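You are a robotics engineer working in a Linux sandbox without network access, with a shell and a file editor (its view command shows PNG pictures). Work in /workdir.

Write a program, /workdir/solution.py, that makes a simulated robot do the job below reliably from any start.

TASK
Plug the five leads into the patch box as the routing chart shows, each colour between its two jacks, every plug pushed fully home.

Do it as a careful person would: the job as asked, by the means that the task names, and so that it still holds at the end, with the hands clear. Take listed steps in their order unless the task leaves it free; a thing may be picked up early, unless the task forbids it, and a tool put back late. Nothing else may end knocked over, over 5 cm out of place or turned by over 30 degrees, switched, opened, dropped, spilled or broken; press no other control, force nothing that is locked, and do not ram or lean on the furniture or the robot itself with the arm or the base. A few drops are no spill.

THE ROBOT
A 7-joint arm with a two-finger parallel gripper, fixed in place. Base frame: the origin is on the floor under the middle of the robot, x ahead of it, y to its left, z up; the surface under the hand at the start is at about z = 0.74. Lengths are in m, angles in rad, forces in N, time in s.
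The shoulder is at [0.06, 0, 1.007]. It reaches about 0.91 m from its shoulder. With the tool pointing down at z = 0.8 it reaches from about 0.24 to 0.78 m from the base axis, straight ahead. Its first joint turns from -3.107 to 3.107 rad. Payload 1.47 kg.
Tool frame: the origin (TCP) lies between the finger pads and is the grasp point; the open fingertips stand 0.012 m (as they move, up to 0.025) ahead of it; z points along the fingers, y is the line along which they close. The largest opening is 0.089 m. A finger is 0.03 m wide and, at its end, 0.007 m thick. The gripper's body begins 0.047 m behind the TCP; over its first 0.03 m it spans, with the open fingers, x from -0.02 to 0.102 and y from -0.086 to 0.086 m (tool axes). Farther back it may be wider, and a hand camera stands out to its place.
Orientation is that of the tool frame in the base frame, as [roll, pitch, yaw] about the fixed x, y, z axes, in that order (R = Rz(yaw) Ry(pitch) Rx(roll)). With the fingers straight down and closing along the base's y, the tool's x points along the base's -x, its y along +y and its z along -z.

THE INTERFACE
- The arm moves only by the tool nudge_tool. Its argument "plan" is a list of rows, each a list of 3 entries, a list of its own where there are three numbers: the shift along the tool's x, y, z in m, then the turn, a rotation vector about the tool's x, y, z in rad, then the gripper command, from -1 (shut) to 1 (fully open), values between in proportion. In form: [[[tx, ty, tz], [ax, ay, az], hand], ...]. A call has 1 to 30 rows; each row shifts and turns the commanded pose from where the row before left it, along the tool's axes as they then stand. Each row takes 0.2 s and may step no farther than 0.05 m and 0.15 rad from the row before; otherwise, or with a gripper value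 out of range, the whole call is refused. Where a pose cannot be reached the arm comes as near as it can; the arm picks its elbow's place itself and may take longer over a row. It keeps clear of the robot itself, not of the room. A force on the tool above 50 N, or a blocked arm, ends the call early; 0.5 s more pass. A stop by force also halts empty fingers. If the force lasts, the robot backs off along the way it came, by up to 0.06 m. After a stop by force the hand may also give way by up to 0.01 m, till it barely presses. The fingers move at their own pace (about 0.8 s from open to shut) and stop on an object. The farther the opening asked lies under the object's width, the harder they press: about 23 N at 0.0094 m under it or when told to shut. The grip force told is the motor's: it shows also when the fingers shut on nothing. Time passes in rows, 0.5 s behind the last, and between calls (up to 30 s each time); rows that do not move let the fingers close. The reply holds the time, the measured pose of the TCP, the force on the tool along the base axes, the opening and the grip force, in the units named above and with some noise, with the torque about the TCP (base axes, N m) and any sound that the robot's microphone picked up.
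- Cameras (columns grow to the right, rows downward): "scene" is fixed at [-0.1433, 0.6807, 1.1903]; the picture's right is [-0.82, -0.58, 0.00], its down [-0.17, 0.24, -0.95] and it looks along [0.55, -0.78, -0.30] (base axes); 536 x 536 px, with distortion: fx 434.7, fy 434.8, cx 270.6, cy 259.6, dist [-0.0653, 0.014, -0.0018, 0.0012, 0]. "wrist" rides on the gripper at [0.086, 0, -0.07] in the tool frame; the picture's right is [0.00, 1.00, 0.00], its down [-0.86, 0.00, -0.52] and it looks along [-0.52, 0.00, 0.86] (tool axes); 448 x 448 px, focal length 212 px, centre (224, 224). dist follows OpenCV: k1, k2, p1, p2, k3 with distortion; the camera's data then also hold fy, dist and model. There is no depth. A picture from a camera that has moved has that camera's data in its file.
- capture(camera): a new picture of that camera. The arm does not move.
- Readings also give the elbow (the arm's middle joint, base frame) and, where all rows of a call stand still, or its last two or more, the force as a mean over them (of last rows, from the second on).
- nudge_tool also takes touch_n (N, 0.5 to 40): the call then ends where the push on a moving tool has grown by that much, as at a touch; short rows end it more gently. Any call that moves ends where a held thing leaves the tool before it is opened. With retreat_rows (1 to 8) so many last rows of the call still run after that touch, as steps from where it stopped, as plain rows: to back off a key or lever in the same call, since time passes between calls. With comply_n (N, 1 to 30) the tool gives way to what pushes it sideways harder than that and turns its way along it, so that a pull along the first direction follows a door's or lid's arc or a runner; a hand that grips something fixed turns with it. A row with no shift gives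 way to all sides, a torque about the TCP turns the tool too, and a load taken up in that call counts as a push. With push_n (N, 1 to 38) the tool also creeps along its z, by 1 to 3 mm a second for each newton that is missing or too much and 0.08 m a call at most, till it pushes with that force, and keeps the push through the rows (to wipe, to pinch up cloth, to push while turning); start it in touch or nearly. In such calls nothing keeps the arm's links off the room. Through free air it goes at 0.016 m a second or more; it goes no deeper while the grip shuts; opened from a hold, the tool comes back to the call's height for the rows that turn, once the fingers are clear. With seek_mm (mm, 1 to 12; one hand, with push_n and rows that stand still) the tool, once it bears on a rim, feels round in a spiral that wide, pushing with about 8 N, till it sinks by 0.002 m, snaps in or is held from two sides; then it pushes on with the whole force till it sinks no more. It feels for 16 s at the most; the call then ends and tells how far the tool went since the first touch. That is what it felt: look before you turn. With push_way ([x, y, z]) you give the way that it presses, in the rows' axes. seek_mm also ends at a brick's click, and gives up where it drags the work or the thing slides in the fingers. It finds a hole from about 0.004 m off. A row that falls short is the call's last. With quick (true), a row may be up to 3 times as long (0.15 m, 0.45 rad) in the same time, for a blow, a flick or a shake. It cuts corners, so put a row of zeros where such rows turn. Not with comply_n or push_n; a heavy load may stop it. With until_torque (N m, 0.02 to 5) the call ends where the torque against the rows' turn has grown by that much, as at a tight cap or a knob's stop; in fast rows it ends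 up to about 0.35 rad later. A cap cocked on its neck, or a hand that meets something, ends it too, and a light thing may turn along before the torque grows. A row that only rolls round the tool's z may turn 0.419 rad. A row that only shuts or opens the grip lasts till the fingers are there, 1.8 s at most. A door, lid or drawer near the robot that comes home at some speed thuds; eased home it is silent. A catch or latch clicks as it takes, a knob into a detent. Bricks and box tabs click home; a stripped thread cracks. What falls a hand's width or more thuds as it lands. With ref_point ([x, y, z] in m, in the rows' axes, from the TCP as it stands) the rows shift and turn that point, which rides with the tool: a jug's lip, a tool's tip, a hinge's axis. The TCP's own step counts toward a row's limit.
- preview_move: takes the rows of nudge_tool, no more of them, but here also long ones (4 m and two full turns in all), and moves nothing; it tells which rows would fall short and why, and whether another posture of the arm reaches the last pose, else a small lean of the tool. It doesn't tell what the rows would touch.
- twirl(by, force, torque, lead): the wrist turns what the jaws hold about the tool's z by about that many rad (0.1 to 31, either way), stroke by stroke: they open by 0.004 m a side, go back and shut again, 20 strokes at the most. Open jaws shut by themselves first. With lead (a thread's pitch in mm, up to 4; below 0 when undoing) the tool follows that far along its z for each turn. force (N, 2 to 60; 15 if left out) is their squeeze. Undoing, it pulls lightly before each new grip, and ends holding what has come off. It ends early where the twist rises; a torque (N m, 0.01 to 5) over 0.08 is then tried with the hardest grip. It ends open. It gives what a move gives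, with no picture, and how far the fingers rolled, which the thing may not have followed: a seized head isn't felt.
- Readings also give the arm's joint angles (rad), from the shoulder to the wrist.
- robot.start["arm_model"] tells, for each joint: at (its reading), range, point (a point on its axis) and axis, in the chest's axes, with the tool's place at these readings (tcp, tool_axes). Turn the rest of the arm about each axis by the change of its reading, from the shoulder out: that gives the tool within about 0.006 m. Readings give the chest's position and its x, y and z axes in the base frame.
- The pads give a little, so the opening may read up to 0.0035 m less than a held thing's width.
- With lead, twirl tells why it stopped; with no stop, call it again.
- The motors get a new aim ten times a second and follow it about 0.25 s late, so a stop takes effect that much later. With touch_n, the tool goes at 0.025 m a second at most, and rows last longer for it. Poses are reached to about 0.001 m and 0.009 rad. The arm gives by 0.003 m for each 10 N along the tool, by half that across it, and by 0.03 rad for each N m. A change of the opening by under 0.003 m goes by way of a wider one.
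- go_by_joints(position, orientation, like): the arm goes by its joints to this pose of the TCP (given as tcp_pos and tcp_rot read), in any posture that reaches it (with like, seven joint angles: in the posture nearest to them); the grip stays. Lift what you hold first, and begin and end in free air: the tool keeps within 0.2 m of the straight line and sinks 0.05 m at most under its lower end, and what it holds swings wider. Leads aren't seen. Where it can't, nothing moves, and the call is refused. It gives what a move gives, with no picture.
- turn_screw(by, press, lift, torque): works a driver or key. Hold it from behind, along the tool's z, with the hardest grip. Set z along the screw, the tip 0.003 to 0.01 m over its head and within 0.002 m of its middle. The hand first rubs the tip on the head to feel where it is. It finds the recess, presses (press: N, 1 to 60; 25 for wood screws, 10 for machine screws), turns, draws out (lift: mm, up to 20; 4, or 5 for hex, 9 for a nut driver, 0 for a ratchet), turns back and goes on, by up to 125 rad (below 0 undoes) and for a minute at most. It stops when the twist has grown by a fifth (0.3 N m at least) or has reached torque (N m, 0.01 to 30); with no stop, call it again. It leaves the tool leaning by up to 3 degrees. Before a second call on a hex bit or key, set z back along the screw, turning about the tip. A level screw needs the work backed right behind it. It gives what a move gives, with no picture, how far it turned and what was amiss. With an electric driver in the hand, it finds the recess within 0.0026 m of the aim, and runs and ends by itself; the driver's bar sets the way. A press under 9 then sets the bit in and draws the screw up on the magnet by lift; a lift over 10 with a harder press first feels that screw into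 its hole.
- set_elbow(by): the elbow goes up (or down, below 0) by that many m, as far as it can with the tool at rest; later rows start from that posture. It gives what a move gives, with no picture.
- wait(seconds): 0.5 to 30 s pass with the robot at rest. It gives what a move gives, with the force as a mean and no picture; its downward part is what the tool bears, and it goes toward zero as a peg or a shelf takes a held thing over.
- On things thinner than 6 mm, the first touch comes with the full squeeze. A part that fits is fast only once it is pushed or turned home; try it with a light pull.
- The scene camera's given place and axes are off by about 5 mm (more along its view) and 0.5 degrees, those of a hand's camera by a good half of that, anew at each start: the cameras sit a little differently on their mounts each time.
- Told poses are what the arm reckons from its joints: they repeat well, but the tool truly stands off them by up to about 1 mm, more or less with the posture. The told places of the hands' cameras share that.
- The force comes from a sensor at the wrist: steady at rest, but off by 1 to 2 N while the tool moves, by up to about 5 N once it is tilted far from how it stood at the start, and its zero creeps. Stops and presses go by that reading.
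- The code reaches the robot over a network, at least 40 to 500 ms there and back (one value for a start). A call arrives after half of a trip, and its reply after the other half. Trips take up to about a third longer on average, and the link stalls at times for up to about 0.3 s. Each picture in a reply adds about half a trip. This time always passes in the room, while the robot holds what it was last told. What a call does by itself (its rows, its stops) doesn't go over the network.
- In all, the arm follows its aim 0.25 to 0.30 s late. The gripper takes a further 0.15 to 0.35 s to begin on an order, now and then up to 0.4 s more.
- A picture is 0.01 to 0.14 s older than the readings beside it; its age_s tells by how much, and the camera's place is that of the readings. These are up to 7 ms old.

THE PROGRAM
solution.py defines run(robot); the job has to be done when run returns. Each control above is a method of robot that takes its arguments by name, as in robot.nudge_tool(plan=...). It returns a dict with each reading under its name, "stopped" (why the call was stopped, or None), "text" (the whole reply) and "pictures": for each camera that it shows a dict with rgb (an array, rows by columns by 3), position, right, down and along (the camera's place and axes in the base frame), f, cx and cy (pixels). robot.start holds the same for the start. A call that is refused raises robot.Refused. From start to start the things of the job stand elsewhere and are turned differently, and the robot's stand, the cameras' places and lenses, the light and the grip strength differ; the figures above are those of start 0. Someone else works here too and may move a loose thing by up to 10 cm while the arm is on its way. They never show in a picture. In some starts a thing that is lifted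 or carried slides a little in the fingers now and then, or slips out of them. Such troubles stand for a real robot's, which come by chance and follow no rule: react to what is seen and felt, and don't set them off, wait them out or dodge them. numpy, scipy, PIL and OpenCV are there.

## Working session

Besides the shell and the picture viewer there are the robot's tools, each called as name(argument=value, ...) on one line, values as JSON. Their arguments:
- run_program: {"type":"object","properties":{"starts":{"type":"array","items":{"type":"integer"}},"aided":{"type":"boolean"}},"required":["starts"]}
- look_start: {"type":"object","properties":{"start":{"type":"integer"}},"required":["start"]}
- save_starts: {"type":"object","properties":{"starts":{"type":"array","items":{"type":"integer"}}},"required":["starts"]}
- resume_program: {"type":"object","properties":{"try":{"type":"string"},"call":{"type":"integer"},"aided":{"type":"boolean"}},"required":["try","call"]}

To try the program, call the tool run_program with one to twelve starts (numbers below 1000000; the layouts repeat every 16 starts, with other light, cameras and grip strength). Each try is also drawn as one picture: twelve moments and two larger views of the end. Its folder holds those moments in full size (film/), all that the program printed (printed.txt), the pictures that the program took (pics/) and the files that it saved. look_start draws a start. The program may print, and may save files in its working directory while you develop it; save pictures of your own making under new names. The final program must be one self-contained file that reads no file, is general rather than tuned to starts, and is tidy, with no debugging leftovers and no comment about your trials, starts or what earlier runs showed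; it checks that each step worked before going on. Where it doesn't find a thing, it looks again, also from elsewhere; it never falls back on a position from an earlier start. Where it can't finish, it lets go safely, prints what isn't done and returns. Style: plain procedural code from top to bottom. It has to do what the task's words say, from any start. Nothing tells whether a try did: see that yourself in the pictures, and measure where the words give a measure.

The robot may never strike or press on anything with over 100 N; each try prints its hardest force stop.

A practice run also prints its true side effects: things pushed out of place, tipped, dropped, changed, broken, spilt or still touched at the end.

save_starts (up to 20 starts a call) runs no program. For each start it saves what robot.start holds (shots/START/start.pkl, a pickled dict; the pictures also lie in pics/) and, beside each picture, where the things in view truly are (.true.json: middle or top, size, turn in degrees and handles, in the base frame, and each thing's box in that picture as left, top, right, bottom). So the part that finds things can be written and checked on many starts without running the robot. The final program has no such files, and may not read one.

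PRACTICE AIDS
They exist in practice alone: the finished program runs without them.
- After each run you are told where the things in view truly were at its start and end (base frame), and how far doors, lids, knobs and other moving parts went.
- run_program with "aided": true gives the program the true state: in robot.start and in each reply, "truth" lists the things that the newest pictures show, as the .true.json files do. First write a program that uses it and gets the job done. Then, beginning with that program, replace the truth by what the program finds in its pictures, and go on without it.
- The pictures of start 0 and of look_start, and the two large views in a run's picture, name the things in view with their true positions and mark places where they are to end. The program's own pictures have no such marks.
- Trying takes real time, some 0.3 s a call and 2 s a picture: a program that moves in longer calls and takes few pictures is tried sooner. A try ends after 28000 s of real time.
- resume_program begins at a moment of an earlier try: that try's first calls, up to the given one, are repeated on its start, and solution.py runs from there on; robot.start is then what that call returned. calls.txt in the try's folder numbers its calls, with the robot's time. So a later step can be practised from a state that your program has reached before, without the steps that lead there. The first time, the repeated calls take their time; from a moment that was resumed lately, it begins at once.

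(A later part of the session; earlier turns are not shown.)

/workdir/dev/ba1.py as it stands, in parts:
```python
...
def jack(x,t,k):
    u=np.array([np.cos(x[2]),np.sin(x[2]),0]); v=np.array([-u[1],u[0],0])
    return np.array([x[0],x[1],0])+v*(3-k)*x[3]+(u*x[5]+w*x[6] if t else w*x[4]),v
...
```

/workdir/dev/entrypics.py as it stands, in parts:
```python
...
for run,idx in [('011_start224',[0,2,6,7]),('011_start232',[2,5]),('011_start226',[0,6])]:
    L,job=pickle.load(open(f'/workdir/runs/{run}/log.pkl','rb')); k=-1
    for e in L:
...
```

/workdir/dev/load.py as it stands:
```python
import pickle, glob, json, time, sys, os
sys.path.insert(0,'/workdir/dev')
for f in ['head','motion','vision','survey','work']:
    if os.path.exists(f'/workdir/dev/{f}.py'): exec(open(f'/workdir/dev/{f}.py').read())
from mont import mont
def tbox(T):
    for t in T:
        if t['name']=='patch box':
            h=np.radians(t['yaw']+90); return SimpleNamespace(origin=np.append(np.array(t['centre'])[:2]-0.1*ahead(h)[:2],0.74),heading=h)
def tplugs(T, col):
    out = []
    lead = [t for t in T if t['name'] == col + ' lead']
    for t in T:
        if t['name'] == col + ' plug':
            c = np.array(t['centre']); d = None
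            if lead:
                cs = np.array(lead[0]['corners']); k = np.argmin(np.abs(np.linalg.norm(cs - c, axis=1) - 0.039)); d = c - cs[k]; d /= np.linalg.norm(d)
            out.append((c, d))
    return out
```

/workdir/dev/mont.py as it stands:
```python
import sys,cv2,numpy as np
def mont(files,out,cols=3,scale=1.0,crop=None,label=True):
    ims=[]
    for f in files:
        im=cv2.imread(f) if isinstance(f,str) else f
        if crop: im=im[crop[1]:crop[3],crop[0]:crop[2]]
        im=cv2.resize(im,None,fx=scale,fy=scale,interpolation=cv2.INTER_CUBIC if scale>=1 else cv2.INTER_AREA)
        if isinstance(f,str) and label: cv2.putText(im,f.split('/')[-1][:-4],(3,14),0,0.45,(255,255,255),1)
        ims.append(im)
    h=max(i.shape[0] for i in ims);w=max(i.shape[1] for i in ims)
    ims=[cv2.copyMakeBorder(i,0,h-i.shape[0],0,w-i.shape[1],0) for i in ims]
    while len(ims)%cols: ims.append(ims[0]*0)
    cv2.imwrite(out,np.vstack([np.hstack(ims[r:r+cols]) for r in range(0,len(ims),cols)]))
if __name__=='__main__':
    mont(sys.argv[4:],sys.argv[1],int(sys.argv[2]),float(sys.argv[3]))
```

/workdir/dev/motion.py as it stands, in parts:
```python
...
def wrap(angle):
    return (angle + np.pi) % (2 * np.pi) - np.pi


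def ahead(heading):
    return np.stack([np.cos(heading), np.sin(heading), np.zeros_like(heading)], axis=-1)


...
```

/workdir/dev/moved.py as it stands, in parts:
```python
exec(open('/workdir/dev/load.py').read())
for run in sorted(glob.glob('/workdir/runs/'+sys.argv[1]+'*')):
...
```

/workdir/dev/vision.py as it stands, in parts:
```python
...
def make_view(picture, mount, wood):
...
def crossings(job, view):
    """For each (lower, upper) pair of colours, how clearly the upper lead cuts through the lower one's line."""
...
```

View /workdir/v/p.png

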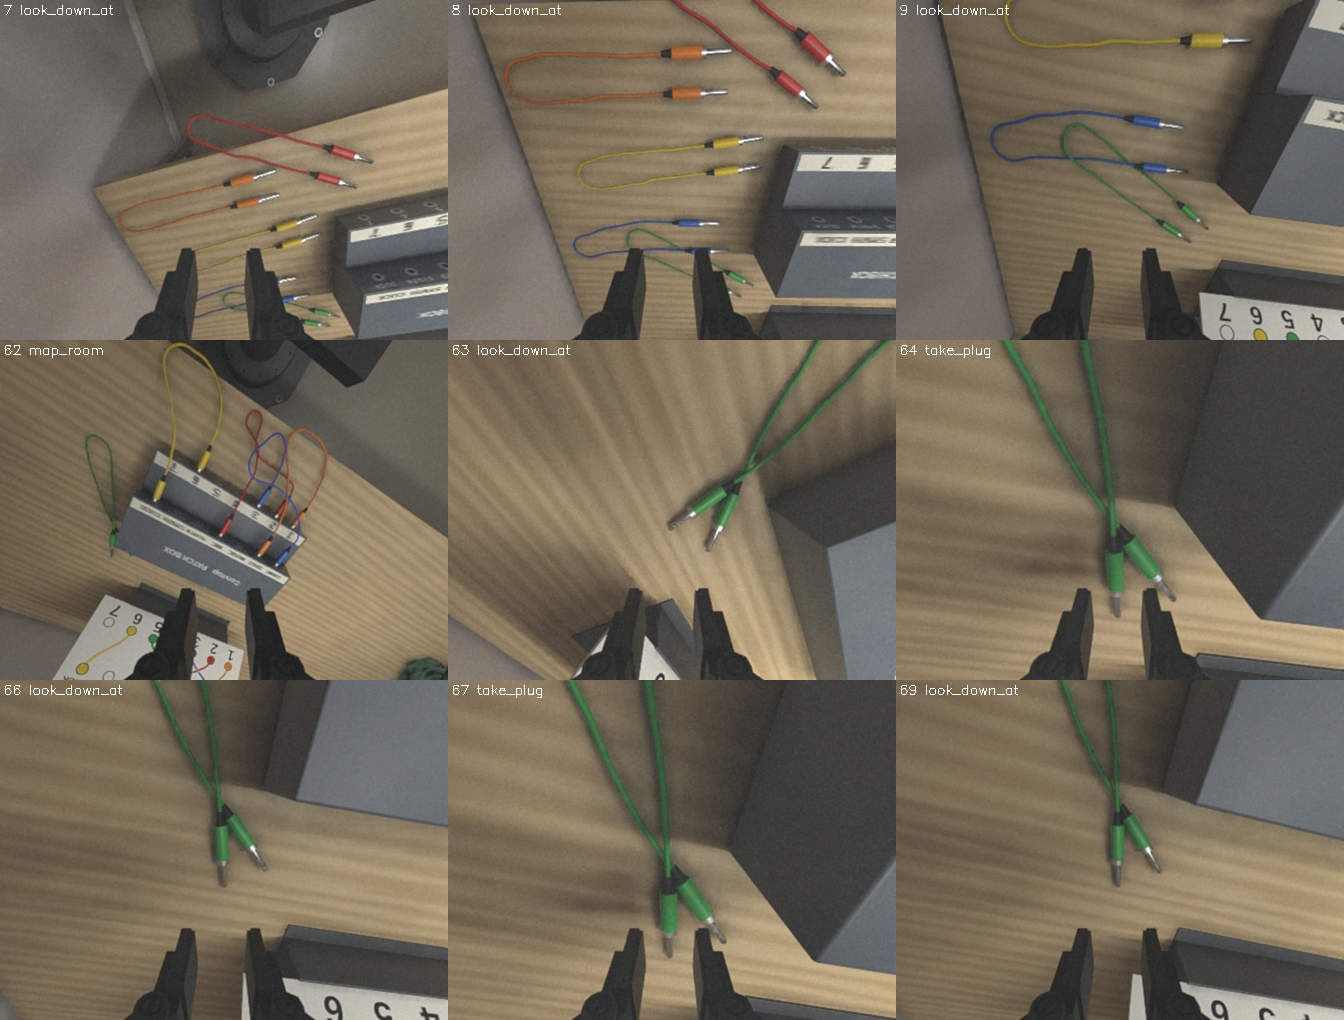

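```bash
cd /workdir; python3 - <<'EOF'
exec(open('/workdir/dev/load.py').read())
ims=[]
for run,ns in [('013_start249',[33,36,40]),('013_start246',[12,13]),('013_start251',[38,39]),('013_start250',[43,46])]:
    L,job=pickle.load(open(f'/workdir/runs/{run}/log.pkl','rb')); P={e['n']:e for e in L if e['kind']=='pic'}
    for n in ns:
        im=np.ascontiguousarray(P[n]['pic']['rgb'][:340,:,::-1]); im=np.clip(im*(170/np.percentile(im,97)),0,255).astype(np.uint8)
        cv2.putText(im,'%s %d %s'%(run[-3:],n,P[n]['by']),(3,14),0,0.45,(255,255,255),1); ims.append(im)
mont(ims,'/workdir/v/p.png',3,1.0)
L,job=pickle.load(open(f'/workdir/runs/013_start251/log.pkl','rb')); P={e['n']:e for e in L if e['kind']=='pic'}
job.filled=set()
for n in (7,8,9,49,50):
    e=P[n]; v=make_view(e['pic'],e['mount'],e['wood']); print(n,e['by'],{k:round(x,2) for k,x in crossings(job,v).items() if x>0.15})
EOF
grep -E "spot|choose" runs/013_start249/out.txt | sed -n 7,16p | cut -c1-260
```

```text
7 look_down_at {('red', 'orange'): 0.18, ('orange', 'red'): 0.33}
8 look_down_at {('orange', 'red'): 0.42}
9 look_down_at {('green', 'blue'): 0.53}
49 map_room {('orange', 'red'): 0.27}
50 look_down_at {('green', 'blue'): 0.93, ('blue', 'green'): 0.43}
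  270s c160 p34 choose effort=0 known=[0.4691, -0.1907, 0.7458, 1.5341, 0.0] found=([0.469, -0.1904, 0.7458, 1.5276, 0.0], [0.5091, -0.1918, 0.7458, 1.5412, 0.0]) costs=(0.0474, 0.0523)
  279s c166 p36 spot spot=[0.36, -0.125, 0.7458] local=[0.0545, -0.2476] room=0.0549 span=0.3213 twisted=False heading=-1.3990
  331s c193 p40 choose effort=0 known=[0.36, -0.125, 0.7458, -1.399, 0.0] found=([0.3837, -0.1149, 0.7458, 5.4142, 0.0]) costs=(1.5218)
  352s c200 p42 choose effort=1 known=[0.3831, -0.1138, 0.7458, 5.3049, 0.0] found=([0.3834, -0.1145, 0.7458, 5.4104, 0.0]) costs=(1.5448)
  371s c207 p44 choose effort=2 known=[0.382, -0.114, 0.7458, 5.3119, 0.0] found=([0.3836, -0.1148, 0.7458, 5.4018, 0.0]) costs=(1.4950)
  373s c209 p45 choose effort=0 known=[0.3836, -0.1148, 0.7458, 5.4018, 0.0] found=([0.3835, -0.1148, 0.7458, 5.4193, 0.0]) costs=(1.5370)
  396s c217 p47 choose effort=1 known=[0.3831, -0.1135, 0.7458, 5.3301, 0.0] found=([0.3832, -0.1147, 0.7458, 5.397, 0.0]) costs=(1.4908)
  416s c225 p49 choose effort=2 known=[0.3824, -0.1136, 0.7458, 5.3047, 0.0] found=([0.3835, -0.1152, 0.7458, 5.4058, 0.0]) costs=(1.4655)
  417s c227 p50 choose effort=0 known=[0.3835, -0.1152, 0.7458, 5.4058, 0.0] found=([0.3837, -0.1149, 0.7458, 5.3918, 0.0]) costs=(1.4655)
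  439s c234 p52 choose effort=1 known=[0.3829, -0.1133, 0.7458, 5.3116, 0.0] found=([0.3835, -0.1147, 0.7458, 5.4178, 0.0]) costs=(1.5448)
```

View /workdir/v/p.png

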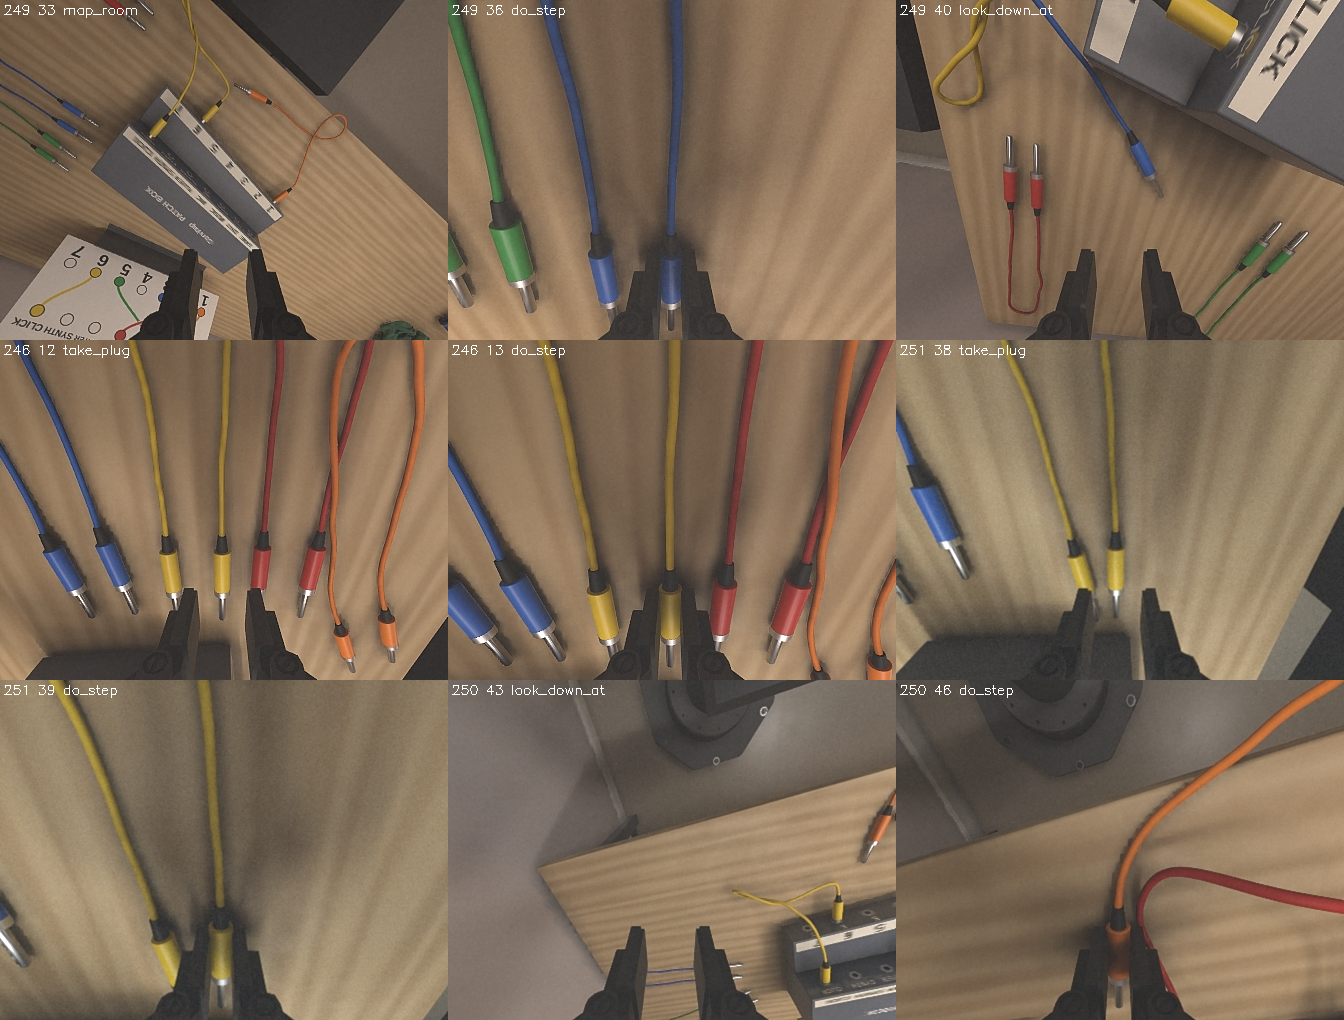

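```bash
cd /workdir; cat > dev/land.py <<'EOF'
exec(open('/workdir/dev/load.py').read())
np.set_printoptions(precision=0,suppress=True)
for run in sorted(sum([glob.glob('/workdir/runs/'+a+'*') for a in sys.argv[1:]],[])):
    L,job=pickle.load(open(run+'/log.pkl','rb')); line=run[-3:]; spots={}
    for e in L:
        if e['kind']=='step': col,jack=e['step']
        if e['kind']=='pic': last=e
        if e['kind']=='spot': spots[col]=e
        if e['kind']=='take' and jack[0]==1 and col in spots:
            s=spots.pop(col); f=e['flat']; d=f[:2]-s['spot'][:2]; h=s['heading']
            line+=' | %s [%d,%d] d(%d,%d,%d°)%s'%(col[0],100*s['local'][0],100*s['local'][1],1e3*d@ahead(h)[:2],1e3*d@ahead(h+np.pi/2)[:2],np.degrees(wrap(f[3]-h)),'T' if s['twisted'] else '')
    print(line)
EOF
python3 dev/land.py 011 013
```

```text
224 | y [-11,10] d(-11,34,-23°) | r [0,28] d(11,22,-19°) | o [-10,34] d(-10,-44,-71°) | b [0,-26] d(1,-1,26°) | g [8,-32] d(2,-3,12°)
226 | r [-5,-15] d(3,-3,13°) | o [-7,-7] d(12,0,26°) | y [-11,-29] d(1,5,57°) | b [-3,-26] d(-10,-1,19°)
229 | r [5,33] d(10,3,-18°) | o [-9,-5] d(27,-1,41°) | y [-10,-29] d(-8,19,39°) | b [0,-26] d(-1,12,16°)
232 | r [-3,-22] d(-2,22,19°) | o [-2,34] d(-80,31,-27°) | y [6,-30] d(1,-6,13°) | b [0,-26] d(-6,14,33°)
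241 | r [-8,-19] d(-3,9,30°) | o [-9,-17] d(-4,15,26°) | y [-11,22] d(-24,3,-19°) | b [-1,-26] d(15,8,2°) | b [-7,25] d(-11,-6,6°) | g [0,-29] d(4,-5,4°)
243 | r [-6,-10] d(2,20,29°) | o [-6,-8] d(17,19,39°) | y [0,-28] d(3,-5,19°) | b [0,-26] d(-10,8,33°) | g [10,-30] d(-6,-13,-1°)
244 | r [-7,-10] d(9,17,48°) | o [-7,-9] d(-7,-14,25°) | y [-14,21] d(-5,-2,-30°) | b [0,-26] d(-6,0,36°) | g [6,-29] d(-10,-4,12°)
246 | y [-8,10] d(-24,30,-24°) | r [-5,29] d(-28,48,-24°) | o [-12,-4] d(100,35,52°) | b [0,-26] d(-2,3,28°) | g [6,-31] d(14,-3,8°)
247 | r [-7,-13] d(14,-8,17°) | o [-7,-13] d(-16,-44,9°) | y [-9,-29] d(-29,0,38°) | b [-1,-26] d(-13,27,31°) | g [6,-31] d(-23,-12,27°)
249 | y [-10,10] d(-31,27,-25°) | b [-9,27] d(-6,14,-25°)T | g [12,-29] d(-11,-5,7°) | r [-1,-22] d(39,5,10°) | o [-7,-2] d(26,-29,24°) | o [-19,30] d(14,6,-13°)T | o [-3,-10] d(18,-18,5°) | o [-3,-10] d(6,-7,29°)
250 | y [-9,10] d(-23,30,-25°) | r [-13,-15] d(0,-1,22°) | o [-13,-5] d(-18,-5,89°) | b [-1,-26] d(1,0,17°) | g [1,-31] d(-4,6,32°)
251 | r [-9,29] d(-12,32,-32°) | o [-7,-17] d(-2,11,31°) | y [-4,-29] d(2,0,40°) | b [-2,-26] d(12,-7,20°)
```

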